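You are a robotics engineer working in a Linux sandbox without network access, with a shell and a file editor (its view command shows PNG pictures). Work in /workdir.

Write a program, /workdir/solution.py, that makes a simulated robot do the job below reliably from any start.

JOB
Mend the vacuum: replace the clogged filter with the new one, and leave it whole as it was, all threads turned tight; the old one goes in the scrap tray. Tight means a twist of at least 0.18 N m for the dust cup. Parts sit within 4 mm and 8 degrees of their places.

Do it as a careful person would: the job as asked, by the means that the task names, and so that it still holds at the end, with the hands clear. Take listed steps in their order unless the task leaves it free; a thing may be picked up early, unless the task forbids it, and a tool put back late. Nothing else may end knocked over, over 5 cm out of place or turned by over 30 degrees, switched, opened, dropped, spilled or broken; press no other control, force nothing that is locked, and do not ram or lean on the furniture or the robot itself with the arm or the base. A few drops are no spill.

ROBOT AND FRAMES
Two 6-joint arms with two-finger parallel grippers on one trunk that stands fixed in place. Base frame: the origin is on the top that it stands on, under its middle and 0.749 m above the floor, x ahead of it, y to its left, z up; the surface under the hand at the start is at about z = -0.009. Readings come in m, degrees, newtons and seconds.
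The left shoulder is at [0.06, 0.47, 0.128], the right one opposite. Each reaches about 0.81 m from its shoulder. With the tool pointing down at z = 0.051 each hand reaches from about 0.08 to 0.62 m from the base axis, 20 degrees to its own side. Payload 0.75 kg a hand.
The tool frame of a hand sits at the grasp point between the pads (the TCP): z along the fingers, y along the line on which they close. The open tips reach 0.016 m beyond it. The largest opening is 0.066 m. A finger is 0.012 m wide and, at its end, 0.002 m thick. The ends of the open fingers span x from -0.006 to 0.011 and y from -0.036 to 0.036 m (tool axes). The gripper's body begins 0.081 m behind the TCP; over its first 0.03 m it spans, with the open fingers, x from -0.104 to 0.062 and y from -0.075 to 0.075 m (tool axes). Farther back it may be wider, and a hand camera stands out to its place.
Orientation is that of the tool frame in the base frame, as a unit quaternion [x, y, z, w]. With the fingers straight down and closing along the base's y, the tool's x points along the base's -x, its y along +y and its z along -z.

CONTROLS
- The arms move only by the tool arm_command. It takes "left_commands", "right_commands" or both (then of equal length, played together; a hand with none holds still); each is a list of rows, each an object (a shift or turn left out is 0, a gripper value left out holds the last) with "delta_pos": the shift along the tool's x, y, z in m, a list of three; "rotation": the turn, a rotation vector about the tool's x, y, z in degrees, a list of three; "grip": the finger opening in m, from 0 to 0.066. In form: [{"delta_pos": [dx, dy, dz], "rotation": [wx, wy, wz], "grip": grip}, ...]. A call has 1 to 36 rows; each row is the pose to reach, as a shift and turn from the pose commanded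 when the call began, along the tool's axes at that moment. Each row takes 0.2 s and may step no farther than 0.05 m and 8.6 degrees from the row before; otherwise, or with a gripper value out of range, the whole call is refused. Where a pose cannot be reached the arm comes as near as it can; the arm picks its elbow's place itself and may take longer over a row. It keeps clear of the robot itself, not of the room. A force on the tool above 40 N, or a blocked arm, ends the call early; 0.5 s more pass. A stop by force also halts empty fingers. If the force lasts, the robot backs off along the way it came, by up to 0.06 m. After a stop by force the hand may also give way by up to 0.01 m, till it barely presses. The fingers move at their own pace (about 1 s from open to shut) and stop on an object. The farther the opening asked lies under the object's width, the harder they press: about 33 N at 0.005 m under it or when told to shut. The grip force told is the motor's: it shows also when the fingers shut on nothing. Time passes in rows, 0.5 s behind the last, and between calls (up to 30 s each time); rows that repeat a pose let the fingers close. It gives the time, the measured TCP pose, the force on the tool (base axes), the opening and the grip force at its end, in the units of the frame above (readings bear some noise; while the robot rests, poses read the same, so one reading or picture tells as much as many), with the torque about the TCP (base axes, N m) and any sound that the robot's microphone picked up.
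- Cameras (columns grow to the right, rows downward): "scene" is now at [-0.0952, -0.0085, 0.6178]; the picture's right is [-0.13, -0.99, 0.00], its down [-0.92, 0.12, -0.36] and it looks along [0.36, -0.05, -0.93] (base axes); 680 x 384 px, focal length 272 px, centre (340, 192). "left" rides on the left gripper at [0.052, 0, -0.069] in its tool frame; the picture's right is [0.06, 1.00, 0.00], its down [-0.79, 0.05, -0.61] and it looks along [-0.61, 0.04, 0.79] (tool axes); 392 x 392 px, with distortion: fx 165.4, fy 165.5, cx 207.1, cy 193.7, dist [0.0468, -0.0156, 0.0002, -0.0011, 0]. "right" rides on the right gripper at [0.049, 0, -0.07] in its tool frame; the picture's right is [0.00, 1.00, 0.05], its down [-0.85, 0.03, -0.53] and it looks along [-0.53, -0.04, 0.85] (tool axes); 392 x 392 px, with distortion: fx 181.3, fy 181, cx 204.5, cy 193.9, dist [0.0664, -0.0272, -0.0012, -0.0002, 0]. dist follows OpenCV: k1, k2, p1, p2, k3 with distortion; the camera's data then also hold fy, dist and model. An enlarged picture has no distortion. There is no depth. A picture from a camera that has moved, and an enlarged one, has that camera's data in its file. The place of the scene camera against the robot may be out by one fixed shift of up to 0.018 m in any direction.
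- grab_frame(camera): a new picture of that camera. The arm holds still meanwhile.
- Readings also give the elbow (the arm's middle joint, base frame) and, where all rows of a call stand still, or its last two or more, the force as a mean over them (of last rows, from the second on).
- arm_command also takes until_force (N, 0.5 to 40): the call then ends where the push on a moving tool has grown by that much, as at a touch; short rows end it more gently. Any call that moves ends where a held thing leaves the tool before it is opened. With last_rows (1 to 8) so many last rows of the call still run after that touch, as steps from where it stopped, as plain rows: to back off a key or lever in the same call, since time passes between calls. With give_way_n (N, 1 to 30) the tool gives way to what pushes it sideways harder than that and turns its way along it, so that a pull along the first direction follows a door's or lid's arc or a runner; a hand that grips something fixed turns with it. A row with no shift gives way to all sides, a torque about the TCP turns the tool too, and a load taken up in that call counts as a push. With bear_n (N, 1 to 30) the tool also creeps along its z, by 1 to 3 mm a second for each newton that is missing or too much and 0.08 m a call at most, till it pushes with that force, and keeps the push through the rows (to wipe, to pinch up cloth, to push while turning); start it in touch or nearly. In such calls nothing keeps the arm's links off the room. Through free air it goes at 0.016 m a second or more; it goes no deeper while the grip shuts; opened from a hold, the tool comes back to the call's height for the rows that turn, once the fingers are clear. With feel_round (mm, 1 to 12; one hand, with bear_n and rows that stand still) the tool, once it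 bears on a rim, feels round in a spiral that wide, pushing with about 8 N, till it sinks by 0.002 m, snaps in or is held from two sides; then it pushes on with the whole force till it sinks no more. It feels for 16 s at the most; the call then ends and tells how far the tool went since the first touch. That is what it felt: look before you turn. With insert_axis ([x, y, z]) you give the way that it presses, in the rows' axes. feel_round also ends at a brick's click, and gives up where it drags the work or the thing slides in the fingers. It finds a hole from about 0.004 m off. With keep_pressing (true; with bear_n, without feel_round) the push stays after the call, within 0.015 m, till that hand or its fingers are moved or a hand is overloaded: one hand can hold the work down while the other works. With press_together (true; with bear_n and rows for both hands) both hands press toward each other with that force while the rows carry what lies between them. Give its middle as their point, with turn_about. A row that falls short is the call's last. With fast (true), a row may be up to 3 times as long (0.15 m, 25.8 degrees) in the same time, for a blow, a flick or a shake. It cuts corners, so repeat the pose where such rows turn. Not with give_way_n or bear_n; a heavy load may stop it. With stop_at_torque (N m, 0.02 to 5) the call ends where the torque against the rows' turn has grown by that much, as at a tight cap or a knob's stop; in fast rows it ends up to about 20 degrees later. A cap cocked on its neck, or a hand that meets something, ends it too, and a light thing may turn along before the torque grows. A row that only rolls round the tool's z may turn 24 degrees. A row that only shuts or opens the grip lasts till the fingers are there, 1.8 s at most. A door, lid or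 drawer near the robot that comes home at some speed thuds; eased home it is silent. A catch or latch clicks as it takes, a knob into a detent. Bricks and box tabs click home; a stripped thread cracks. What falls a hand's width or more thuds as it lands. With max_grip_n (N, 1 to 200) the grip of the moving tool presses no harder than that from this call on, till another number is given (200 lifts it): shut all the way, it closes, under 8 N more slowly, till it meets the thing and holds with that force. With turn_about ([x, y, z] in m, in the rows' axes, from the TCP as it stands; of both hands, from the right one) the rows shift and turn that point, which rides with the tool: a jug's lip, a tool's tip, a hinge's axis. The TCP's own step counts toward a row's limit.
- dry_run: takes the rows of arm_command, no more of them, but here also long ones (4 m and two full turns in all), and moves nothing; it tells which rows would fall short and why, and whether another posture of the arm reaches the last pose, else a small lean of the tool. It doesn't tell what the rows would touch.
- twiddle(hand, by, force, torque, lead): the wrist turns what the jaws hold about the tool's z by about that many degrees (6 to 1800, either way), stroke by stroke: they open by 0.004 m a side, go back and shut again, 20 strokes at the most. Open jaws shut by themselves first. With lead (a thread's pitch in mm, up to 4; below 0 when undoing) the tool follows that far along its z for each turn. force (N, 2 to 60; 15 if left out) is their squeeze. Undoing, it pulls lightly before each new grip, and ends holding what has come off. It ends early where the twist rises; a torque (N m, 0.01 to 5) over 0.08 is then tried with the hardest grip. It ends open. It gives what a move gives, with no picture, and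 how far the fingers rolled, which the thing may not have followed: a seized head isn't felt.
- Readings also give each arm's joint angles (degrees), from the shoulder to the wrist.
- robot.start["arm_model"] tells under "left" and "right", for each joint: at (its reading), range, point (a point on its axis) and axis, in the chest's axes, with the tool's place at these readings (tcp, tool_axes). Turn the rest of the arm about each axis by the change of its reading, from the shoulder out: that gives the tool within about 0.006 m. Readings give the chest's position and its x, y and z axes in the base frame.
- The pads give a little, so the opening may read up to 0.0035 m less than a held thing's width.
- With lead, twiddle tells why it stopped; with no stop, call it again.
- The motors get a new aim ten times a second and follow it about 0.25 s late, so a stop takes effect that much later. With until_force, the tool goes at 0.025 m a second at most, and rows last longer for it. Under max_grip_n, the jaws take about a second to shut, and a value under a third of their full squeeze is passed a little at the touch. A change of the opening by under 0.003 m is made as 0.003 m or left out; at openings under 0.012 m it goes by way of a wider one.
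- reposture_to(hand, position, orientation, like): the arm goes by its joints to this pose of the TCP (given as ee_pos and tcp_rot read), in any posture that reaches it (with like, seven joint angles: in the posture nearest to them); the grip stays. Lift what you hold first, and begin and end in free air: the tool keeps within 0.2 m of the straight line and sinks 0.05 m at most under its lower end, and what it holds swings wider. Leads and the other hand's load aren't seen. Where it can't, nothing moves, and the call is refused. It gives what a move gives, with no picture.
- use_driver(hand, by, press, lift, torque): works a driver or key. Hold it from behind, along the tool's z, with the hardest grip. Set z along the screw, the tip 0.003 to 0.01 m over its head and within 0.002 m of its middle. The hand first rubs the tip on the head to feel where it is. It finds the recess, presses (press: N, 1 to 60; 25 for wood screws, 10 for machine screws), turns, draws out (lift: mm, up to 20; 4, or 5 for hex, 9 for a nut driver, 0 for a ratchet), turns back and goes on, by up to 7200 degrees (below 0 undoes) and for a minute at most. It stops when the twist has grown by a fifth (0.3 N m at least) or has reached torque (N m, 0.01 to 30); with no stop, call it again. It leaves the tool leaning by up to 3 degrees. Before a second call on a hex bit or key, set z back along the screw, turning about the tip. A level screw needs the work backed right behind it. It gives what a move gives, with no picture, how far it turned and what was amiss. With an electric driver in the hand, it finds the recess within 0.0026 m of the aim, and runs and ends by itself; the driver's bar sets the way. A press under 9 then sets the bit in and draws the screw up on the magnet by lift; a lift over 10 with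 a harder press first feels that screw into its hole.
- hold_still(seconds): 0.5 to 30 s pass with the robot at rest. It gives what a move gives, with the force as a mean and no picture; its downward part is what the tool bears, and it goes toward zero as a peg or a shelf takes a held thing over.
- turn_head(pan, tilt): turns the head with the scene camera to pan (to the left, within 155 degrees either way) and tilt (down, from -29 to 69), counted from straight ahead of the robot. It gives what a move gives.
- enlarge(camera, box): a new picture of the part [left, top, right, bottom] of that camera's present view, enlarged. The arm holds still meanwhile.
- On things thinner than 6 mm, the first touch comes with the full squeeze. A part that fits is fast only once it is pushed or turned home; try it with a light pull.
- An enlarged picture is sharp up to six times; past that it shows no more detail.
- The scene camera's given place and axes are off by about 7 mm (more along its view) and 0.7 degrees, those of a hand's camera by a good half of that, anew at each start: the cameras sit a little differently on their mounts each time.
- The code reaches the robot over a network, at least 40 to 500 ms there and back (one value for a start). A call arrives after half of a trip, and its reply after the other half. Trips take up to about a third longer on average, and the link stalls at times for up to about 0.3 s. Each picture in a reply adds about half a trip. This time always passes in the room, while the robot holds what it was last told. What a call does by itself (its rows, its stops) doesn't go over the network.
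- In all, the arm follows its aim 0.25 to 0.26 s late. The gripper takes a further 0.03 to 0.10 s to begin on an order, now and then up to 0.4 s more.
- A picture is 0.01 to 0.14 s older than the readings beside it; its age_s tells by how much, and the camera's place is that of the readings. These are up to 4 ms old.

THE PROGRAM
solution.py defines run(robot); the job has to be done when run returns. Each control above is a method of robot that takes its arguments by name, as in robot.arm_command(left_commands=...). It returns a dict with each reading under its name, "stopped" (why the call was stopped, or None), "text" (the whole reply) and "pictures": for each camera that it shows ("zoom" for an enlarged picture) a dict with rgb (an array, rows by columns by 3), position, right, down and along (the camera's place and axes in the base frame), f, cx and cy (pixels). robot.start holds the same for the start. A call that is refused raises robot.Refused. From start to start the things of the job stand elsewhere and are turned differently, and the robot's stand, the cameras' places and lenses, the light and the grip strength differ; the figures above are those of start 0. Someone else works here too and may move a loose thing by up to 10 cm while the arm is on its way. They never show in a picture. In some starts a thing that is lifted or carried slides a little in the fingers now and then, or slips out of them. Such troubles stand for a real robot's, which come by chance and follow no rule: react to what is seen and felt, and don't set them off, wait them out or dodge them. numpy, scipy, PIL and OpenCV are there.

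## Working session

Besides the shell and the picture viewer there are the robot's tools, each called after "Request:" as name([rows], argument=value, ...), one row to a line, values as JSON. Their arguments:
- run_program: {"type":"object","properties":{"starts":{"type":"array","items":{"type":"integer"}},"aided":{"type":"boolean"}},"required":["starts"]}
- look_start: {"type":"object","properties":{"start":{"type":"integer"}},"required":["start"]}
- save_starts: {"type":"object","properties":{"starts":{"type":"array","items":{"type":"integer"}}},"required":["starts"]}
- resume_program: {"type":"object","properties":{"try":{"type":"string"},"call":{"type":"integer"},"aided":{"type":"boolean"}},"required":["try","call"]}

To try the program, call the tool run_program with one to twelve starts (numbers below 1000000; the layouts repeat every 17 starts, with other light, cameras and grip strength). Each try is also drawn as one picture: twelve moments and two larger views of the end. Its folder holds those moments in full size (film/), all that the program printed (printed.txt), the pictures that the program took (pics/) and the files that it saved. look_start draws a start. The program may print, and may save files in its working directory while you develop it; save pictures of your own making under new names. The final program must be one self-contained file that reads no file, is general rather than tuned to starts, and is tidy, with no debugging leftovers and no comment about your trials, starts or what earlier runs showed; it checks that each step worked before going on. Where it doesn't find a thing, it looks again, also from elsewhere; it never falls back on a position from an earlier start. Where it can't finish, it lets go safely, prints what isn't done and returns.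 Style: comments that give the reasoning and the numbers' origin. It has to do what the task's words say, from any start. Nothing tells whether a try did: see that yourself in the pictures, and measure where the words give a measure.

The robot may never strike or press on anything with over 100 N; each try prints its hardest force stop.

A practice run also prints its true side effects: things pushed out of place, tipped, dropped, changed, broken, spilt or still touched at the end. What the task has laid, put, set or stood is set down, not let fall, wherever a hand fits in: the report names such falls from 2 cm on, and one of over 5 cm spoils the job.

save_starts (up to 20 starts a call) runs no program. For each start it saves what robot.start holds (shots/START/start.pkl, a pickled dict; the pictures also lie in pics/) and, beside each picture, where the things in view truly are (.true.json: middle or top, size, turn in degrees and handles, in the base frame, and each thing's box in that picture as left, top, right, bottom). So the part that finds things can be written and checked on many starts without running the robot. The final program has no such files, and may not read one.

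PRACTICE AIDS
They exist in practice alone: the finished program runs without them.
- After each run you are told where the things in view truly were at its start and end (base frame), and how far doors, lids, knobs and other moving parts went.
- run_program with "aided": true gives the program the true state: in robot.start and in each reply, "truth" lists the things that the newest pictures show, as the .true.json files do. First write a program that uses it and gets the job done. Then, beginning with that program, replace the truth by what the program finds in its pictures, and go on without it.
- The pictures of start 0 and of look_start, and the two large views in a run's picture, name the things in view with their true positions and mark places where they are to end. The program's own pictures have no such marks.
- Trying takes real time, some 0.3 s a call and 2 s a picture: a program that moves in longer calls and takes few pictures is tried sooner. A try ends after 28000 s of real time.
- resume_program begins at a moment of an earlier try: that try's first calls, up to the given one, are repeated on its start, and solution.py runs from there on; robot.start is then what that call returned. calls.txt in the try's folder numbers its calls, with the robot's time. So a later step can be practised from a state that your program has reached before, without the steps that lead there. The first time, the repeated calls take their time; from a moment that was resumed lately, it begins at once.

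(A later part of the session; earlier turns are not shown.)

```bash
cd /workdir; sed -n 291,560p src/f_job.py
```

```text
        holder.go(high, frame)
        holder.tilt, holder.doubt, holder.table = np.eye(3), 6.0, TABLE
        holder.reposture(*self.plan.rest(holder, holder.bearing(tcp)))
        self.holder_level = None

    # Work on the body

    def work_frame(self, roll=0):
        return self.plan.worker_frame(self.holder, self.vacuum.pose.foot, roll)

    def on_body(self, mm, gap=0.0):
        return Pose(self.vacuum.pose.foot + UP * (mm * self.vacuum.mm + gap), UP)

    def inspect(self):
        """Look down on the held body with the empty worker hand."""
        self.hold_body()
        self.hover(self.worker, self.vacuum, self.work_frame())
        self.work_tilt = self.worker.tilt

    def outermost(self):
        """The pose of the outermost part on the body, seen from over it, or None if it is not there."""
        part, worker = self.stack[-1], self.worker
        seeds = [self.on_body(part.seat_mm, gap) for gap in (0, 0.004, 0.008, 0.012)]
        view = worker.look(part.ends(seeds[1]), part.radius + 0.012)
        fit = part.best_fit(view, seeds, 0.003, 2, 0, [*worker.fingers(), (self.body, self.vacuum.pose)])
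        return fit.pose if fit and fit.support > 0.55 else None

    def grasp_outermost(self):
        part = self.stack[-1]
        self.inspect()
        pose = self.outermost()
        if not pose:
            raise Trouble(f"the {part.name} is not to be seen on the body")
        self.clasp(self.worker, part, pose, self.work_frame(), [(self.body, self.vacuum.pose)])

    def proud(self, part, pose):
        """How far a part stands above its seat."""
        return pose.foot[2] - self.on_body(part.seat_mm).foot[2]

    def remove(self, part):
        """Take the outermost part off the body and stand it on the table."""
        worker = self.worker
        if part not in self.stack:
            return self.find(part)
        self.grasp_outermost()
        if part is self.cup:
            self.unscrew()
        worker.shift(UP * 0.012, pace=0.004)
        self.lift(worker, self.on_body(shape_with(self.stack[:-1]).height).foot[2])
        self.restack(self.stack[:-1])
        taker = self.scrapper()[:2] if part is self.old else ()
        self.put(worker, *self.plan.spot(worker, self.vacuum.pose.foot, *taker))

    def regrip(self, tcp, roll):
        worker = self.worker
        worker.load = None
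        worker.grip(WIDE_OPEN)
        worker.settle(tcp, self.work_frame(roll))
        worker.grip(0)
        worker.load = self.cup

    def unscrew(self):
        """Turn the cup off stroke by stroke, pulling lightly: pressed on the thread's start, it jams backward."""
        worker, cup = self.worker, self.cup
        tcp, rise = worker.pose()[0], RISE_PER_DEGREE * 2 * HALF_STROKE
        self.cup_level = self.cup_level or worker.load_pose().foot[2]
        for _ in range(12):
            if cup.seat_mm >= LOOSE_MM and self.comes_off():
                return
            self.regrip(tcp, -HALF_STROKE)
            worker.shift(UP * 0.0005)
            worker.go(np.r_[tcp[:2], worker.pose()[0][2] + rise], self.work_frame(HALF_STROKE))
            tcp = tcp + UP * rise * (cup.seat_mm < LOOSE_MM)
            cup.seat_mm = min(cup.seat_mm + 1000 * rise, LOOSE_MM)
            self.restack(self.stack)
        raise Trouble("the dust cup does not come off")

    def comes_off(self):
        """Draw the cup up in short steps. It is put back if it draws the holder along or slides in the fingers."""
        worker, grasped, level = self.worker, self.worker.hold, self.holder.pose()[0][2]
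        for _ in range(3):
            before = worker.pose()
            worker.shift(UP * 0.007)
            if self.holder.pose()[0][2] > level + 0.0015:
                worker.go(*before)
                return False
        worker.sight_load()
        if length(worker.hold.foot - grasped.foot) < 0.008:
            return True
        worker.press_down(0.025)
        worker.hold = grasped
        return False

    def insert(self, part):
        """Carry the worker's load over the body, aim it there and press it into its seat."""
        worker, vacuum = self.worker, self.vacuum
        worker.tilt = self.work_tilt
        view = self.bring(worker, *worker.pose_to_put(self.on_body(vacuum.shape.height, CARRY_GAP), self.work_frame()),
                          vacuum.pose.foot)
        for mm, gap, tilt, within in ((vacuum.shape.height, 0.008, 1, 0.001), (NECK_MM, 0.006, 0.05, 0.001),
                                      (NECK_MM, 0.003, 0.05, 0.0005)):
            view = view or worker.sight_load(vacuum.pose.foot)
            fit = vacuum.refine(view, vacuum.pose, tilt, 0.002, [*worker.fingers(), (part, worker.load_pose())])
            if fit.support > 0.6:
                vacuum.pose = worker.plumb(view, vacuum, fit.pose)
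            worker.settle(*worker.pose_to_put(self.on_body(mm, gap), self.work_frame()), within)
            view = None
        worker.press_down(0.02)
        print("proud", part.name, self.proud(part, worker.load_pose()))
        if self.proud(part, worker.load_pose()) > 0.003:
            worker.feel_in()
            print("felt", self.proud(part, worker.load_pose()))
        if self.proud(part, worker.load_pose()) > 0.004:
            raise Trouble(f"the {part.name} does not go home")

    def install(self, part):
        """Take a part from the table, seat it on the body and see that it sits there."""
        worker = self.worker
        if part not in self.stack:
            self.stage(part, worker, UPRIGHT_GRASPS, self.plan.reserved)
            self.inspect()
            self.take(worker, part, self.plan.grasp(worker, part, part.pose.foot, UPRIGHT_GRASPS)[1])
            self.insert(part)
            self.restack(self.stack + [part])
            self.release(worker)
        self.inspect()
        pose = self.outermost()
        print("sits", pose and (pose.foot - self.on_body(part.seat_mm).foot, angle_between(pose.axis, UP)))
        if not pose or self.proud(part, pose) > 0.004:
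            self.remove(part)
            raise Trouble(f"the {part.name} does not sit right")

    def tighten(self):
        """Screw the cup on stroke by stroke, pressing lightly, and see that it got tight at the thread's end."""
        worker, cup = self.worker, self.cup
        self.install(cup)
        self.grasp_outermost()
        tcp, turned, stroke = worker.pose()[0], 0, 2 * HALF_STROKE - 5
        for _ in range(14):
            self.regrip(tcp - UP * min(RISE_PER_DEGREE * turned, 0.004), HALF_STROKE)
            worker.shift(-UP * 0.0015)
            before = worker.joints()[5]
            stopped = worker.twist(stroke, RISE_PER_DEGREE * stroke, stop_at_torque=0.15)
            turned += worker.joints()[5] - before
            if stopped and worker.joints()[5] - before < stroke - 15 and self.top_up():
                break
        else:
            raise Trouble("the dust cup does not get tight")
        self.release(worker)
        cup.seat_mm = TIGHT_MM
        self.restack(self.stack)
        self.inspect()
        proud = self.on_body(TIGHT_MM).foot[2] - self.cup_level
        print("turned", turned, proud)
        # A crossed thread jams within the first turn, with the cup 2 mm or more too high.
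        if turned < 400 and proud > 0.0012:
            self.remove(cup)
            raise Trouble("the dust cup jammed short of home")

    def top_up(self):
        """Turn on in small steps until two readings in a row say tight."""
        worker, torques = self.worker, [0]
        while len(torques) < 9 and min(torques[-2:]) < TIGHT_READING:
            worker.twist(1.5 if torques[-1] > TIGHT_READING else 3)
            torques.append(worker.reading("torque")[2])
        print("top up", torques)
        worker.relax()
        return min(torques[-2:]) >= TIGHT_READING

    # Clearing up

    def scrapper(self):
        """The arm that best reaches into the scrap tray, the grasps with which it does, and their frames there."""
        foot = self.bench.tray.middle + UP * TRAY_FLOOR
        merits, frames, arm = max(((*self.plan.grasps(arm, self.old, foot[None], ALL_GRASPS, (), ["tray"]), arm)
                                   for arm in self.arms), key=lambda choice: choice[0].max())
        good = merits[0] > max(merits.max() - 0.012, -0.03)
        if not good.any():
            raise Trouble("no hand reaches the scrap tray")
        return arm, ALL_GRASPS[good], frames[0, good]

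    def scrapped(self):
        """Whether the old filter is in the tray, seen with the hands out of the way."""
        self.clear_view()
        self.find_tray()
        self.find(self.old)
        return distance_to_block(self.old.grasp_point(self.old.pose) * [1, 1, 0], self.bench.tray) <= 0

    def scrap(self):
        part, self.plan.reserved = self.old, []
        if self.scrapped():
            return
        arm, grasps, frames = self.scrapper()
        self.stage(part, arm, grasps)
        merits, takes = self.plan.grasps(arm, part, part.pose.foot[None], grasps)
        best = self.plan.choose(merits)
        self.take(arm, part, takes[0, best])
        middle, frame = self.bench.tray.middle, frames[best]
        self.bring(arm, *arm.pose_over(middle, frame, TRAY_RIM + CARRY_GAP))
        if self.bench.tray_has_moved():
            self.bench.tray = self.bench.tray._replace(margin=0.1)
            raise Trouble("the scrap tray is not where it was")
        self.set_down(arm, middle, frame, TRAY_FLOOR)
        if not self.scrapped():
            raise Trouble("the clogged filter is not in the tray")

    def tidy(self):
        self.clear_view()
        self.find(self.vacuum)
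        if self.home is not None and length((self.vacuum.pose.foot - self.home)[:2]) > 0.02:
            frame = self.plan.carrying_frame(self.worker, self.vacuum, self.vacuum.pose.foot, self.home)[1]
            self.take(self.worker, self.vacuum, frame)
            self.put(self.worker, self.home, frame)
            self.clear_view()

    # The whole

    def recover(self):
        """After a mishap: free the hands, stand down what they carry, and draw them back."""
        for arm in self.arms:
            if self.holder_level and arm is self.holder:
                continue
            arm.relax()
            arm.doubt = 6.0
            if arm.load and not arm.holds(arm.load):
                self.last_seen = arm.pose()[0] * [1, 1, 0]
            if arm.load in self.stack or (arm.load and not arm.holds(arm.load)):
                arm.load = None
            if arm.load:
                arm.sight_load()
                self.lift(arm, self.vacuum.top(self.vacuum.pose) if self.holder_level else arm.table)
                self.put(arm, *self.plan.spot(arm, arm.pose()[0]))
            else:
                arm.grip(WIDE_OPEN)
                arm.rise(0.24)
        self.clear_view()

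    def attempt(self, step, *arguments):
        for count in range(6):
            self.plan.retrying = count > 1
            try:
                if count:
                    self.recover()
                step(*arguments)
                return True
            except Trouble as trouble:
                print(f"Trouble: {trouble}.")
        return False

    def run(self):
        steps = [("find the things", self.look_round), ("get the work place ready", self.get_ready)]
        steps += [(f"take the {part.name} off", self.remove, part) for part in (self.cup, self.cage, self.old)]
        steps += [(f"fit the {part.name}", self.install, part) for part in (self.new, self.cage, self.cup)]
        steps += [("turn the dust cup tight", self.tighten), ("put the clogged filter in the scrap tray", self.scrap),
                  ("leave the vacuum in its place", self.tidy)]
        while steps and self.attempt(*steps[0][1:]):
            steps.pop(0)
        if steps:
            self.attempt(self.recover)
            print("Not done: " + "; ".join(step[0] for step in steps) + ".")


def run(robot):
    Job(robot).run()
```

Request:
run_program(starts=[85,76,77,80,81,82,71,72,73,74,75,78], aided=true)

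```text
start 85: the program ran to its end; ended at 958 s after 486 calls; force stops 0; side effects: none; picture: runs/026_start85/film.png
truly, at the start (base frame, m): vacuum body middle [0.078, 0.271, 0.038], turned 139.0 degrees; new filter middle [0.064, 0.133, 0.015], turned -154.0 degrees; steel filter cage middle [0.078, 0.271, 0.108], turned 139.0 degrees; dust cup middle [0.078, 0.271, 0.127], turned -139.0 degrees; clogged filter middle [0.078, 0.271, 0.101], turned 139.0 degrees; scrap tray inside top [0.081, -0.281, -0.005], turned 94.0 degrees; scrap tray middle [0.081, -0.281, 0.005], turned 94.0 degrees
truly, at the end (base frame, m): vacuum body middle [0.079, 0.272, 0.038], turned 139.0 degrees; new filter middle [0.079, 0.272, 0.101], turned 130.0 degrees; steel filter cage middle [0.079, 0.273, 0.108], turned 144.0 degrees; dust cup middle [0.079, 0.272, 0.126], turned -80.0 degrees; clogged filter middle [0.067, -0.273, 0.019], turned -161.0 degrees; scrap tray inside top [0.081, -0.28, -0.005], turned 94.0 degrees; scrap tray middle [0.081, -0.28, 0.005], turned 94.0 degrees
[224 434s] Trouble: the new filter has been moved.
[456 896s] Trouble: the vacuum slid in the fingers.

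start 76: the program ran to its end; ended at 928 s after 463 calls; force stops 0; side effects: none; picture: runs/026_start76/film.png
truly, at the start (base frame, m): vacuum body middle [0.136, -0.286, 0.035], turned -172.0 degrees; new filter middle [0.166, 0.082, 0.013], turned -111.0 degrees; steel filter cage middle [0.136, -0.286, 0.102], turned -172.0 degrees; dust cup middle [0.136, -0.286, 0.119], turned -172.0 degrees; clogged filter middle [0.136, -0.286, 0.095], turned -172.0 degrees; scrap tray inside top [0.313, 0.34, -0.006], turned -109.0 degrees; scrap tray middle [0.313, 0.34, 0.004], turned -109.0 degrees
truly, at the end (base frame, m): vacuum body middle [0.137, -0.287, 0.035], turned -172.0 degrees; new filter middle [0.137, -0.288, 0.095], turned -64.0 degrees; steel filter cage middle [0.136, -0.289, 0.102], turned 163.0 degrees; dust cup middle [0.137, -0.287, 0.119], turned -133.0 degrees; clogged filter middle [0.311, 0.333, 0.017], turned -172.0 degrees; scrap tray inside top [0.314, 0.34, -0.006], turned -109.0 degrees; scrap tray middle [0.314, 0.34, 0.004], turned -109.0 degrees

start 77: the program ran to its end; ended at 791 s after 473 calls; force stops 0; side effects: none; picture: runs/026_start77/film.png
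truly, at the start (base frame, m): vacuum body middle [0.259, -0.031, 0.039], turned -55.0 degrees; new filter middle [0.19, -0.461, 0.017], turned 54.0 degrees; steel filter cage middle [0.259, -0.031, 0.102], turned -55.0 degrees; dust cup middle [0.259, -0.031, 0.118], turned -55.0 degrees; clogged filter middle [0.259, -0.031, 0.096], turned -55.0 degrees; scrap tray inside top [0.359, 0.288, 0.0], turned -96.0 degrees; vacuum leaflet middle [0.517, -0.146, 0.121], turned -100.0 degrees; scrap tray middle [0.359, 0.288, 0.009], turned -96.0 degrees
truly, at the end (base frame, m): vacuum body middle [0.257, -0.033, 0.039], turned -53.0 degrees; new filter middle [0.257, -0.033, 0.096], turned 155.0 degrees; steel filter cage middle [0.257, -0.033, 0.102], turned -51.0 degrees; dust cup middle [0.257, -0.033, 0.118], turned -79.0 degrees; clogged filter middle [0.361, 0.281, 0.021], turned -104.0 degrees; scrap tray inside top [0.359, 0.288, 0.0], turned -96.0 degrees; scrap tray middle [0.359, 0.288, 0.009], turned -96.0 degrees

start 80: the simulator could not run this start; take another

start 81: the program ran to its end; ended at 679 s after 410 calls; force stops 0; side effects: none; picture: runs/026_start81/film.png
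truly, at the start (base frame, m): vacuum body middle [0.317, -0.322, 0.039], turned -59.0 degrees; new filter middle [0.235, -0.501, 0.016], turned -126.0 degrees; steel filter cage middle [0.317, -0.322, 0.105], turned -59.0 degrees; dust cup middle [0.317, -0.322, 0.123], turned 53.0 degrees; clogged filter middle [0.317, -0.322, 0.098], turned -59.0 degrees; scrap tray inside top [0.109, 0.276, -0.003], turned -134.0 degrees; scrap tray middle [0.109, 0.276, 0.007], turned -134.0 degrees
truly, at the end (base frame, m): vacuum body middle [0.315, -0.322, 0.039], turned -60.0 degrees; new filter middle [0.315, -0.321, 0.098], turned -8.0 degrees; steel filter cage middle [0.314, -0.321, 0.105], turned -67.0 degrees; dust cup middle [0.315, -0.322, 0.122], turned 47.0 degrees; clogged filter middle [0.106, 0.27, 0.02], turned -66.0 degrees; scrap tray inside top [0.109, 0.276, -0.003], turned -134.0 degrees; scrap tray middle [0.109, 0.276, 0.007], turned -134.0 degrees

start 82: the program ran to its end; ended at 922 s after 438 calls; force stops 0; side effects: none; picture: runs/026_start82/film.png
truly, at the start (base frame, m): vacuum body middle [0.135, -0.243, 0.044], turned -81.0 degrees; new filter middle [0.088, -0.278, 0.021], turned 104.0 degrees; steel filter cage middle [0.135, -0.243, 0.112], turned -81.0 degrees; dust cup middle [0.135, -0.243, 0.13], turned -81.0 degrees; clogged filter middle [0.135, -0.243, 0.106], turned -81.0 degrees; scrap tray inside top [0.272, 0.273, 0.002], turned -92.0 degrees; vacuum leaflet middle [0.482, -0.267, 0.121], turned -97.0 degrees; scrap tray middle [0.272, 0.273, 0.012], turned -92.0 degrees
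truly, at the end (base frame, m): vacuum body middle [0.137, -0.246, 0.044], turned -80.0 degrees; new filter middle [0.137, -0.247, 0.106], turned 122.0 degrees; steel filter cage middle [0.137, -0.246, 0.112], turned -79.0 degrees; dust cup middle [0.137, -0.246, 0.13], turned -108.0 degrees; clogged filter middle [0.275, 0.272, 0.025], turned -136.0 degrees; scrap tray inside top [0.274, 0.273, 0.002], turned -92.0 degrees; vacuum leaflet middle [0.482, -0.267, 0.121], turned -97.0 degrees; scrap tray middle [0.274, 0.273, 0.012], turned -92.0 degrees

start 71: the program ran to its end; ended at 658 s after 372 calls; force stops 0; side effects: none; picture: runs/026_start71/film.png
truly, at the start (base frame, m): vacuum body middle [0.316, -0.107, 0.041], turned -144.0 degrees; new filter middle [0.491, -0.3, 0.016], turned 160.0 degrees; steel filter cage middle [0.316, -0.107, 0.113], turned -144.0 degrees; dust cup middle [0.316, -0.107, 0.131], turned -144.0 degrees; clogged filter middle [0.316, -0.107, 0.106], turned -144.0 degrees; scrap tray inside top [0.198, 0.318, -0.005], turned -126.0 degrees; vacuum leaflet middle [0.529, 0.063, 0.124], turned -91.0 degrees; scrap tray middle [0.198, 0.318, 0.005], turned -126.0 degrees
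truly, at the end (base frame, m): vacuum body middle [0.317, -0.109, 0.041], turned -143.0 degrees; new filter middle [0.317, -0.11, 0.106], turned -137.0 degrees; steel filter cage middle [0.316, -0.109, 0.113], turned -171.0 degrees; dust cup middle [0.317, -0.109, 0.131], turned -161.0 degrees; clogged filter middle [0.196, 0.316, 0.02], turned -133.0 degrees; scrap tray inside top [0.199, 0.317, -0.005], turned -126.0 degrees; scrap tray middle [0.199, 0.317, 0.005], turned -126.0 degrees

start 72: the program ran to its end; ended at 641 s after 380 calls; force stops 0; side effects: none; picture: runs/026_start72/film.png
truly, at the start (base frame, m): vacuum body middle [0.232, -0.108, 0.047], turned -89.0 degrees; new filter middle [0.371, 0.039, 0.023], turned 118.0 degrees; steel filter cage middle [0.232, -0.108, 0.118], turned -89.0 degrees; dust cup middle [0.232, -0.108, 0.137], turned -11.0 degrees; clogged filter middle [0.232, -0.108, 0.111], turned -89.0 degrees; scrap tray inside top [0.301, 0.373, 0.003], turned -76.0 degrees; vacuum leaflet middle [0.524, 0.115, 0.129], turned -80.0 degrees; scrap tray middle [0.301, 0.373, 0.013], turned -76.0 degrees
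truly, at the end (base frame, m): vacuum body middle [0.232, -0.11, 0.047], turned -89.0 degrees; new filter middle [0.233, -0.11, 0.111], turned 137.0 degrees; steel filter cage middle [0.233, -0.109, 0.118], turned -88.0 degrees; dust cup middle [0.232, -0.11, 0.137], turned 68.0 degrees; clogged filter middle [0.3, 0.368, 0.027], turned 26.0 degrees; scrap tray inside top [0.301, 0.373, 0.003], turned -76.0 degrees; scrap tray middle [0.301, 0.373, 0.013], turned -76.0 degrees

start 73: the program ran to its end; ended at 742 s after 364 calls; force stops 0; side effects: none; picture: runs/026_start73/film.png
truly, at the start (base frame, m): vacuum body middle [0.362, -0.136, 0.042], turned -52.0 degrees; new filter middle [0.333, -0.333, 0.021], turned 89.0 degrees; steel filter cage middle [0.362, -0.136, 0.104], turned -52.0 degrees; dust cup middle [0.362, -0.136, 0.122], turned 95.0 degrees; clogged filter middle [0.362, -0.136, 0.098], turned -52.0 degrees; scrap tray inside top [0.241, 0.288, 0.003], turned -73.0 degrees; vacuum leaflet middle [0.54, 0.112, 0.122], turned -75.0 degrees; scrap tray middle [0.241, 0.288, 0.013], turned -73.0 degrees
truly, at the end (base frame, m): vacuum body middle [0.361, -0.137, 0.042], turned -53.0 degrees; new filter middle [0.361, -0.137, 0.098], turned 180.0 degrees; steel filter cage middle [0.361, -0.137, 0.104], turned -42.0 degrees; dust cup middle [0.361, -0.137, 0.121], turned 149.0 degrees; clogged filter middle [0.244, 0.289, 0.024], turned -50.0 degrees; scrap tray inside top [0.242, 0.287, 0.003], turned -73.0 degrees; scrap tray middle [0.242, 0.287, 0.013], turned -73.0 degrees

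start 74: the program ran to its end; ended at 738 s after 382 calls; force stops 0; side effects: none; picture: runs/026_start74/film.png
truly, at the start (base frame, m): vacuum body middle [0.215, -0.2, 0.043], turned -71.0 degrees; new filter middle [0.377, -0.047, 0.02], turned -23.0 degrees; steel filter cage middle [0.215, -0.2, 0.113], turned -71.0 degrees; dust cup middle [0.215, -0.2, 0.133], turned 43.0 degrees; clogged filter middle [0.215, -0.2, 0.107], turned -71.0 degrees; scrap tray inside top [0.264, 0.463, -0.001], turned -65.0 degrees; vacuum leaflet middle [0.558, 0.072, 0.122], turned -75.0 degrees
truly, at the end (base frame, m): vacuum body middle [0.213, -0.2, 0.043], turned -72.0 degrees; new filter middle [0.213, -0.201, 0.107], turned -34.0 degrees; steel filter cage middle [0.213, -0.201, 0.113], turned -67.0 degrees; dust cup middle [0.213, -0.2, 0.132], turned 109.0 degrees; clogged filter middle [0.262, 0.457, 0.023], turned -148.0 degrees; scrap tray inside top [0.265, 0.463, -0.001], turned -65.0 degrees; scrap tray middle [0.265, 0.463, 0.009], turned -65.0 degrees

start 75: the program ran to its end; ended at 749 s after 410 calls; force stops 0; side effects: none; picture: runs/026_start75/film.png
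truly, at the start (base frame, m): vacuum body middle [0.056, -0.216, 0.045], turned -33.0 degrees; new filter middle [0.238, -0.402, 0.022], turned 95.0 degrees; steel filter cage middle [0.056, -0.216, 0.115], turned -33.0 degrees; dust cup middle [0.056, -0.216, 0.133], turned -33.0 degrees; scrap tray inside top [0.221, 0.177, 0.002], turned -128.0 degrees; vacuum leaflet middle [0.439, -0.233, 0.123], turned -100.0 degrees; scrap tray middle [0.221, 0.177, 0.012], turned -128.0 degrees
truly, at the end (base frame, m): vacuum body middle [0.054, -0.216, 0.045], turned -33.0 degrees; steel filter cage middle [0.054, -0.216, 0.115], turned -36.0 degrees; dust cup middle [0.054, -0.216, 0.133], turned -20.0 degrees; clogged filter middle [0.21, 0.164, 0.025], turned -97.0 degrees; scrap tray inside top [0.221, 0.177, 0.002], turned -128.0 degrees; vacuum leaflet middle [0.439, -0.233, 0.123], turned -100.0 degrees; scrap tray middle [0.221, 0.177, 0.012], turned -128.0 degrees

start 78: the program ran to its end; ended at 687 s after 424 calls; force stops 0; side effects: none; picture: runs/026_start78/film.png
truly, at the start (base frame, m): vacuum body middle [0.321, -0.26, 0.043], turned -95.0 degrees; new filter middle [0.407, -0.326, 0.019], turned -140.0 degrees; steel filter cage middle [0.321, -0.26, 0.114], turned -95.0 degrees; dust cup middle [0.321, -0.26, 0.132], turned -95.0 degrees; clogged filter middle [0.321, -0.26, 0.107], turned -95.0 degrees; scrap tray inside top [0.134, 0.255, -0.001], turned -90.0 degrees; scrap tray middle [0.134, 0.255, 0.009], turned -90.0 degrees
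truly, at the end (base frame, m): vacuum body middle [0.32, -0.26, 0.043], turned -95.0 degrees; new filter middle [0.32, -0.26, 0.107], turned -110.0 degrees; steel filter cage middle [0.321, -0.26, 0.114], turned -99.0 degrees; dust cup middle [0.32, -0.26, 0.132], turned -55.0 degrees; clogged filter middle [0.132, 0.25, 0.023], turned -95.0 degrees; scrap tray inside top [0.135, 0.254, -0.001], turned -90.0 degrees; scrap tray middle [0.135, 0.254, 0.009], turned -90.0 degrees
```

```bash
cd /workdir; cat /tmp/m0.txt; echo ------; cat /tmp/m1.txt; ps aux | grep mc.py | head -3; ls runs | tail -14; for r in runs/026_*; do echo $r; grep -E "proud|felt|turned|top up|Trouble|Not done" $r/printed.txt | cut -c1-170; done
```

```text
52 8 tray [0.07 0.19] vac [0.15 0.01] new [ 0.37 -0.22] 17s room 0.022 take>clasp>go ['Trouble: the new filter is out of reach. @get_ready>stage', 'Not done: get the work place ready; take the dust cup off; take the ca']
52 15 tray [0.1  0.18] vac [0.16 0.05] new [ 0.22 -0.17] 13s room 0.028 put>bring>travel ['Trouble: the new filter is out of reach. @get_ready>stage', 'Not done: get the work place ready; take the dust cup off; take the ca']
------
36 26 tray [0.4  0.28] vac [0.16 0.07] new [ 0.07 -0.25] 5s room 0.055 hover>hover>travel ['Trouble: there is no free place for the new filter. @get_ready>stage>spot', 'Trouble: there is no free place for the new filter. @recover>spot', 'Not done: get the work place ready; take the dust cup off; take the ca']
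agent     8034  0.0  0.0   4320  2632 ?        S    18:35   0:00 grep mc.py
025_start67
025_start68
025_start70
026_start71
026_start72
026_start73
026_start74
026_start75
026_start76
026_start77
026_start78
026_start81
026_start82
026_start85
runs/026_start71
runs/026_start72
runs/026_start73
runs/026_start74
runs/026_start75
runs/026_start76
runs/026_start77
runs/026_start78
runs/026_start81
runs/026_start82
runs/026_start85
[224 434s] Trouble: the new filter has been moved.
[456 896s] Trouble: the vacuum slid in the fingers.
```

View /workdir/runs/026_start85/film.png

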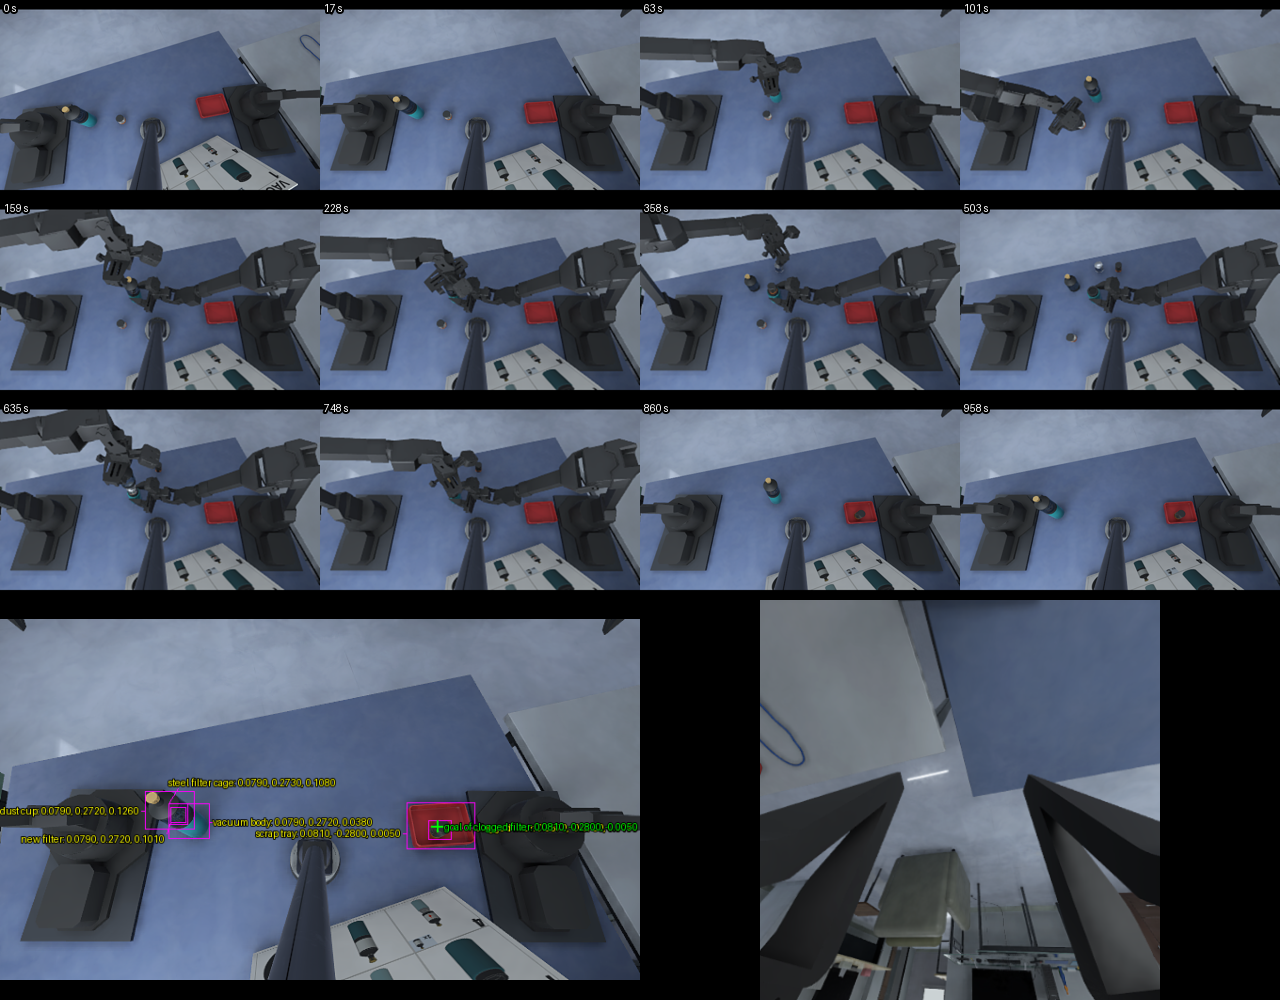

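```bash
cd /workdir; cat dev/spy.py; ls runs/026_start85 | head; cat dev/tr.sh
```

```text
# ======== development only: log everything
import pickle as _pk, traceback as _tb, time as _time, sys as _sys
np.set_printoptions(precision=4, suppress=True, linewidth=200, legacy='1.25')
_LOG = []; _TXT = []; _ST = dict(n=0, truth={}, clock=0, depth=0)
_print = print
def print(*a):
    _TXT.append('## ' + ' '.join(map(str, a)))
    if str(a[0])[0].isupper(): _print('[%d %.0fs]' % (_ST['n'], _ST['clock']), *a)
def _where():
    f = _sys._getframe(2); out = []
    while f:
        n = f.f_code.co_name
        if n[0] not in '_<' and n not in ('call', 'send', 'follow', 'run', 'attempt', 'main') and 'self' in f.f_locals: out.append(n)
        f = f.f_back
    return '>'.join(out[::-1])
class _Spy:
    def __init__(s, r): s.r = r; s.start = r.start; s.Refused = r.Refused; _LOG.append(dict(kind='start', n=0, rep=r.start))
    def __getattr__(s, name):
        def _f(**k):
            w = _where()
            try: rep = getattr(s.r, name)(**k)
            except s.Refused as e:
                _TXT.append('REFUSED %s %s %s' % (w, name, e)); raise
            _ST['n'] += 1; _ST['clock'] = rep.get('clock', _ST['clock']); line = '%d %.0fs %s' % (_ST['n'], _ST['clock'], w)
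            h = 'left' if 'left_commands' in k else 'right' if 'right_commands' in k else k.get('hand')
            if h:
                line += ' %s %s F%s T%s w%.1f g%.0f' % (h[0], np.round(np.array(rep[h + '_ee_pos']) * 1000, 1), np.round(rep[h + '_wrist_force']).astype(int), rep[h + '_torque'][2], rep[h + '_width'] * 1000, rep[h + '_gripper_force'])
                extra = [l for l in rep['text'].split('\n') if l.strip() and l.split(':')[0] not in rep and 'joints allow' not in l]
                snd = {kk: v for kk, v in rep.items() if 'sound' in kk or 'heard' in kk}
                if rep['stopped'] or extra or snd: line += ' !! %s %s %s' % (rep['stopped'], ' '.join(extra)[:300], snd or '')
            for t in rep.get('truth') or []:
                o = _ST['truth'].get(t['name']); _ST['truth'][t['name']] = t
                if 'centre' in t and 'inside' not in t['name'] and (o is None or length(np.subtract(o['centre'], t['centre'])) > .0015 or abs((o.get('tilt') or 0) - (t.get('tilt') or 0)) > 1):
                    line += ' {%s %s t%s y%s}' % (t['name'].replace('steel filter ', '').replace('vacuum ', ''), np.round(np.array(t['centre']) * 1000).astype(int), t.get('tilt'), t.get('yaw'))
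            _TXT.append(line)
            _LOG.append(dict(kind='call', n=_ST['n'], name=name, where=w, rep=rep, args=k))
            return rep
        return _f
_vinit = View.__init__
def _vi(self, picture, eye, axes):
    _vinit(self, picture, eye, axes); self.n = _ST['n']; self.picture = {k: picture[k] for k in ('rgb', 'f', 'cx', 'cy')}
    _LOG.append(dict(kind='view', n=self.n, where=_where(), pic=self.picture, eye=eye, axes=axes, truth=dict(_ST['truth'])))
View.__init__ = _vi
def _pd(p): return dict(name=p.name, scale=p.scale, grasp=p.grasp_mm, height=float(p.shape.height))
def _wrap(fn):
    def _g(self, view, seeds, *a, **k):
        _ST['depth'] += 1; t = _time.process_time()
        try: fit = fn(self, view, seeds, *a, **k)
        finally: _ST['depth'] -= 1
        if not _ST['depth']:
            import inspect; b = inspect.signature(fn).bind(self, view, seeds, *a, **k); b.apply_defaults(); b = dict(b.arguments)
            scr = [(s.reading('width') if isinstance(s, Arm) else _pd(s), tuple(p)) for s, p in b.pop('screens')]
            sd = [tuple(seeds)] if isinstance(seeds, Pose) else [tuple(x) for x in seeds]; w = _where(); ref = sd[0] if 'load' in w else sd[len(sd) // 2]
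            _LOG.append(dict(kind='fit', fn=fn.__name__, n=view.n, where=w, part=_pd(self), pic=view.picture, eye=view.eye, axes=view.axes, seeds=sd, ref=ref, screens=scr,
                             args={x: y for x, y in b.items() if x not in ('self', 'view', 'seeds', 'pose')}, fit=fit and (tuple(fit.pose), fit.support), truth=dict(_ST['truth'])))
            _TXT.append('      fit %s: ' % self.name + ('NONE' if not fit else 'q%.2f foot %s d %s ax %s' % (fit.support, np.round(fit.pose.foot * 1000, 1), np.round((fit.pose.foot - ref[0]) * 1000, 1), np.round(np.degrees(fit.pose.axis[:2]), 1))) + ' %.1fs' % (_time.process_time() - t))
        return fit
    return _g
Part.best_fit = _wrap(Part.best_fit); Part.refine = _wrap(Part.refine)
import io as _io
class _P(_pk.Pickler):
    def reducer_override(s, o):
        if isinstance(o, type) and globals().get(o.__name__) is o and o.__module__ == Job.__module__: return eval, (o.__name__,)
        if isinstance(o, _Spy): return type(None), ()
        if isinstance(o, View): return View, (o.picture, o.eye, o.axes)
        return NotImplemented
_JOB = []; _ji = Job.__init__
def _jinit(self, robot): _ji(self, robot); _JOB[:] = [self]
Job.__init__ = _jinit
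def _snap(why):
    try:
        b = _io.BytesIO(); _P(b).dump(_JOB[0]); _LOG.append(dict(kind='snap', n=_ST['n'], why=why, job=b.getvalue()))
    except Exception as e: _TXT.append('snap failed %r' % e)
def _tinit(self, msg): Exception.__init__(self, msg); _TXT.append('## RAISED in ' + _where()); _snap(msg)
Trouble.__init__ = _tinit
_att = Job.attempt
def _attempt(self, step, *a): _snap('step %s %s' % (step.__name__, [x.name for x in a])); return _att(self, step, *a)
Job.attempt = _attempt
_run = run
def run(robot):
    try: _run(_Spy(robot))
    except Exception: print("CRASH", ">".join("%s:%d" % (f.name, f.lineno) for f in _tb.extract_tb(_sys.exc_info()[2])[3:]), repr(_sys.exc_info()[1]))
    finally:
        open('trace.txt', 'w').write('\n'.join(_TXT) + '\n'); _pk.dump(_LOG, open('log.pkl', 'wb'))
calls.txt
film
film.png
log.pkl
pics
printed.txt
solution.py
trace.txt
#!/bin/bash
# tr.sh run from to
awk -v a=$2 -v b=$3 '/^[0-9]/{n=$1} n>=a&&n<=b' /workdir/runs/$1/trace.txt | grep -v -E '(look|enlarged)$' | sed -E 's/ +/ /g; s/\[ /[/g; s/^([0-9]+) [0-9]+s ([a-z_]+>)*([a-z_]+>[a-z_]+)/\1 \3/; s/ [0-9.]+s$//' | cut -c1-${4:-210}
```

```bash
cd /workdir; for r in runs/026_*; do echo $r; grep -E "^## (proud|felt|turned|top up|Trouble|Not done)" $r/trace.txt | sed -E 's/([0-9]\.[0-9]{4})[0-9]+/\1/g' | cut -c4-120 | tr '\n' ';'; echo; grep -E '!!' $r/trace.txt | grep -v -i 'torque\|twist' | cut -c1-220 | head -5; done
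```

```text
runs/026_start71
proud new filter 0.0001;proud cage 0.0008;proud dust cup 0.0064;felt -0.0009;top up [0, 0.29, 0.34, 0.34];turned 608.2076 0.0002;
255 432s install>insert>feel_in r [ 316.6 -106.8  133. ] F[-2 -2  0] T0.01 w53.9 g32 !! stopped in row 3 (right hand): it sank and bears again, or is held from two sides; the commanded pose is now the measured one   {dus
runs/026_start72
proud new filter 0.0003;proud cage 0.0007;proud dust cup -0.0024;top up [0, 0.36, 0.36];turned 435.4520 -0.0010;
runs/026_start73
proud new filter 2.6968e-05;proud cage 0.0003;proud dust cup 0.0037;felt -0.0030;top up [0, 0.28, 0.35, 0.35];turned 456.9895 -0.0010;
runs/026_start74
proud new filter -0.0005;proud cage 0.0006;proud dust cup -0.0023;top up [0, 0.29, 0.31, 0.34, 0.36];turned 450.7170 -0.0007;
runs/026_start75
proud new filter 0.0001;proud cage 0.0010;proud dust cup -0.0007;top up [0, 0.34, 0.34];turned 576.9664 -0.0001;
runs/026_start76
proud new filter 0.0003;proud cage 0.0007;proud dust cup 0.0055;felt -0.0017;top up [0, 0.3, 0.33, 0.37];turned 630.3007 0.0003;
322 625s install>insert>feel_in r [ 151.3 -229.   119.5] F[-2 -4  0] T0.01 w49.0 g23 !! stopped in row 3 (right hand): it sank and bears again, or is held from two sides; the commanded pose is now the measured one   {dus
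runs/026_start77
proud new filter 0.0004;proud cage 0.0022;proud dust cup -0.0006;top up [0, 0.28, 0.33, 0.38];turned 535.4386 0.0002;
runs/026_start78
proud new filter 0.0002;proud cage 0.0008;proud dust cup 0.0067;felt -0.0023;top up [0, 0.32, 0.35, 0.36];turned 472.1950 0.0005;
294 457s install>insert>feel_in r [ 312.8 -196.1  132.5] F[1 2 5] T-0.03 w51.8 g21 !! stopped in row 3 (right hand): it sank and bears again, or is held from two sides; the commanded pose is now the measured one   {dust 
runs/026_start81
proud new filter -0.0002;proud cage 0.0013;proud dust cup -0.0017;top up [0, 0.32, 0.36, 0.39];turned 516.8921 -0.0001;
runs/026_start82
proud new filter -0.0003;proud cage 0.0003;proud dust cup -0.0012;top up [0, 0.26, 0.41, 0.43];turned 539.4612 0.0003;
runs/026_start85
Trouble: the new filter has been moved.;proud new filter -7.9941e-05;proud cage 0.0005;proud dust cup -0.0022;top up [0, 0.33, 0.4];turned 454.2088 -0.0004;Trouble: the vacuum slid in the fingers.;
```

```bash
cd /workdir; cat dev/mc.py; cat dev/mc1.py; pkill -f dev/mc.py; (timeout 500 python3 dev/mc1.py 52 8 lie; echo ---; timeout 500 python3 dev/mc1.py 52 15 lie; echo ---;  timeout 500 python3 dev/mc1.py 36 26 lie) 2>&1 | cut -c1-220 | awk '!s[$0]++' | head -70
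```

```text
# kinematic Monte Carlo of the planner: mc.py seed0 nseeds [layouts]
exec(open('/workdir/dev/tools.py').read())
import sys,os
def bank():
    if os.path.exists('/tmp/bank.pkl'): return pickle.load(open('/tmp/bank.pkl','rb'))
    B={}
    for d in sorted(glob.glob('/workdir/runs/0[2-9]*_start*')):
        try: s=[j for n,w,j in snaps(d.split('/')[-1]) if 'get_ready' in w]
        except Exception: continue
        if s: B[int(d.split('start')[1])]=s[0]
    pickle.dump(B,open('/tmp/bank.pkl','wb')); return B
W={}; S=dict(job=None,out=[],minroom=1)
def setq(self,q): self.aim=q; self.link.poses[self.side]=linkage(self.side,q)[:2]
def follow(self,path):
    j=S['job']; path=np.array(path)
    lo=np.array([-170,-105,28,-175,-100,-175]); hi=np.array([170,72,170,175,128,175])
    if not ((path>lo)&(path<hi)).all(): raise Trouble('LIMIT %s %s'%(self.side,np.round(path[np.argmax(~((path>lo)&(path<hi)).all(1))])))
    if abs(np.diff(path,axis=0)).max(initial=0)>25: S['out'].append('JUMP %.0f %s'%(abs(np.diff(path,axis=0)).max(),sys._getframe(2).f_code.co_name))
    tcp,fr=linkage(self.side,np.vstack([self.joints(),path]))[:2]
    if sys._getframe(1).f_code.co_name=='travel' and (length(np.diff(tcp,axis=0)).max()>.047 or length(rotation_vector(np.swapaxes(fr[:-1],1,2)@fr[1:])).max()>8.3): S['out'].append('ROW TOO LONG')
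    skip=[p for p in j.bench.parts if p.pose and length((tcp-p.grasp_point(p.pose))[:,:2]).min()<.015]+(['tray'] if length((tcp-j.bench.tray.middle)[:,:2]).min()<.02 else [])
    r=j.plan.room(self,path,skip,[j.plan.other(self).bulk()] if not (j.holder_level and j.vacuum in skip) else [],self.reading('width')).min()
    if r<S['minroom']: S['minroom']=r; S['at']='>'.join(sys._getframe(k).f_code.co_name for k in (4,3,2))
    setq(self,path[-1])
def grip(self,o):
    j=S['job']; w=o
    if o==0: w=2*S['last'].radius
    self.link.readings[self.side+'_width']=w
def sight(self,part,reach):
    if length(W[part.name].foot-part.pose.foot)>reach+.02: part.pose=None; raise Trouble('moved')
    part.pose=W[part.name]; self.table=part.bottom(part.pose); S['last']=part
def clasp(self,arm,part,pose,frame,screens=()):
    arm.go(part.grasp_point(pose),frame); S['last']=part; arm.grip(0); arm.carry(part,pose); part.pose=None
def press_down(self,most): self.shift(-UP*.008); return True
_release=Job.release
def release(self,arm): W[arm.load.name]=arm.load_pose(); return _release(self,arm)
def find(self,part):
    if not part.pose: self.clear_view(); part.pose=W[part.name]
    self.last_seen=part.pose.foot
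def insert(self,part):
    w=self.worker; self.bring(w,*w.pose_to_put(self.on_body(self.vacuum.shape.height,CARRY_GAP),self.work_frame())); w.go(*w.pose_to_put(self.on_body(part.seat_mm),self.work_frame()))
_hover=Job.hover
def hover(self,arm,part,frame):
    if S['move']==part.name and not (part is self.vacuum and self.holder_level):
        S['move']=None; rng=S['rng']
        for _ in range(200):
            f=W[part.name].foot+about(UP,rng.uniform(0,360))[:,0]*rng.uniform(.05,.1)
            if self.bench.inside(f)>.05 and self.bench.distance(f+UP*np.array([[.0],[.02],[part.height]]),[part],[a.bulk() for a in self.arms]).min()>part.radius+.015:
                W[part.name]=Pose(f,UP)
                if S['lie']: W[part.name]=Pose(f+UP*part.radius,about(UP,rng.uniform(0,360))[:,0]) if rng.random()<.85 or part.height>.06 else Pose(f+UP*part.height,-UP)
                S['out'].append('%s->%s'%(part.name,np.round(f[:2],2))); break
    return _hover(self,arm,part,frame)
class FV:
    eye=np.array([0,0,1.]); colours={'red':0}
    def pick(s,l,p): return np.ones(len(p))
Arm.follow=follow; Arm.grip=grip; Arm.sight=sight; Arm.sight_load=lambda s,*a:None; Arm.press_down=press_down; Arm.look=lambda s,*a:FV()
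Arm.settle=lambda s,t,f,within=0:s.go(t,f); Arm.reposture=lambda s,t,f:follow(s,np.linspace(s.joints(),s.joints_for(t,f),30))
Job.clasp=clasp; Job.release=release; Job.find=find; Job.insert=insert; Job.hover=hover; Job.unscrew=lambda s:None; Job.tighten=lambda s:None
Job.outermost=lambda s:s.on_body(s.stack[-1].seat_mm); Job.find_tray=Job.look_round=lambda s:None
Bench.tray_has_moved=lambda s:False
_p=print
def print(*a):
    if str(a[0])[0].isupper() and 'moved' not in a[0]:
        import traceback
        tb=sys.exc_info()[2]; t=a[0][:70]+(' @'+'>'.join(f.name for f in traceback.extract_tb(tb)[1:]) if tb else '')
        if t not in S['out']: S['out'].append(t)
_bent=bent
def bent(path,lack):
    r=_bent(path,lack); S['out'].append('bent %.0f>%.0f'%(1000*lack(path),1000*r[0])); return r
def shuffle(j,rng):
    b=j.bench; t0=b.tray; v0,n0=j.vacuum.pose.foot,j.new.pose.foot; b.tray=j.vacuum.pose=j.new.pose=None
    def place(f0,far,r,h):
        while True:
            f=f0+about(UP,rng.uniform(0,360))[:,0]*far*rng.random()**.5
            d=min(length((f-s)[:2]) for s in SHOULDER.values())
            if f[0]>.05 and .17<d<.56 and b.inside(f)>.06 and b.distance(f+UP*np.array([[.0],[.02],[h]]),[]).min()>r: return f
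    b.tray=t0._replace(middle=place(t0.middle,.15,.085,.02),yaw=rng.uniform(0,180))
    j.vacuum.pose=Pose(place(v0,.15,.05,.18),UP); j.new.pose=Pose(place(n0,.25,.035,.04),UP)
    S['lay']='tray %s vac %s new %s'%tuple(np.round(x[:2],2) for x in (b.tray.middle,j.vacuum.pose.foot,j.new.pose.foot))
def one(B,l,seed,lie=False):
    j=pickle.loads(B[l]); rng=np.random.default_rng(seed*100+l)
    j.cup_level=j.holder_level=None; j.vacuum.grasp_mm=120; shuffle(j,rng) if lie else 0; j.plan.dice=np.random.default_rng(0)
    W.clear(); W.update({p.name:p.pose for p in j.bench.parts if p.pose})
    S.update(job=j,out=[],minroom=1,rng=rng,lie=False,move=rng.choice([p.name for p in j.bench.parts]) if seed and not lie else None)
    j.run(); return j
if __name__=='__main__':
    B=bank(); a=sys.argv[1:]; lie='lie' in a; a=[int(x) for x in a if x!='lie']; n=0
    for seed in range(a[0],a[0]+a[1]):
        for l in a[2:] or {k%17:k for k in sorted(B)}.values():
            t=time.time(); one(B,l,seed,lie); n+=1
            if any(o[0].isupper() for o in S['out']) or S['minroom']<-.005: _p(l,seed,S.get('lay',''),'%.0fs room %.3f %s'%(time.time()-t,S['minroom'],S['at']),str(S['out'])[:420],flush=True)
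    _p(n,'done')
import sys; A=sys.argv[1:]; __name__='m'
exec(open('/workdir/dev/mc.py').read())
_put=Job.put; P=[]
def put(self,arm,place,frame):
    P.append('%s %s %s'%(arm.side[0],arm.load.name[:4],place[:2].round(2))); _put(self,arm,place,frame)
Job.put=put
j=one(bank(),int(A[0]),int(A[1]),'lie' in A); _p('worker',j.worker.side,'; '.join(P[:8]))
worker left r new  [ 0.34 -0.32]; r new  [ 0.42 -0.28]; r new  [ 0.42 -0.28]; r new  [ 0.42 -0.28]; r new  [ 0.42 -0.28]; r new  [ 0.42 -0.28]; r new  [ 0.42 -0.28]; r new  [ 0.42 -0.28]
---
worker left r new  [ 0.42 -0.52]; r new  [ 0.5  -0.54]; r new  [ 0.5  -0.54]; r new  [ 0.5  -0.54]; r new  [ 0.5  -0.54]; r new  [ 0.5  -0.54]; r new  [ 0.5  -0.54]; r new  [ 0.5  -0.54]
worker left 
```

```bash
cd /workdir; ls -d runs/*start52 runs/*start36 runs/*start1 runs/*start18 runs/*start35 runs/*start69 2>/dev/null; python3 - <<'E'
import cv2,glob,numpy as np
ims=[]
for s in (52,36):
    d=sorted(glob.glob('/workdir/runs/*_start%d'%s))[-1]
    f=sorted(glob.glob(d+'/film/*'))
    ims.append(np.hstack([cv2.imread(f[1]),cv2.imread(f[6])]))
cv2.imwrite('/tmp/a.png',np.vstack(ims))
E
```

```text
runs/012_start18
runs/015_start1
runs/016_start1
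runs/020_start1
runs/022_start18
runs/023_start18
runs/023_start35
runs/023_start36
runs/024_start52
```

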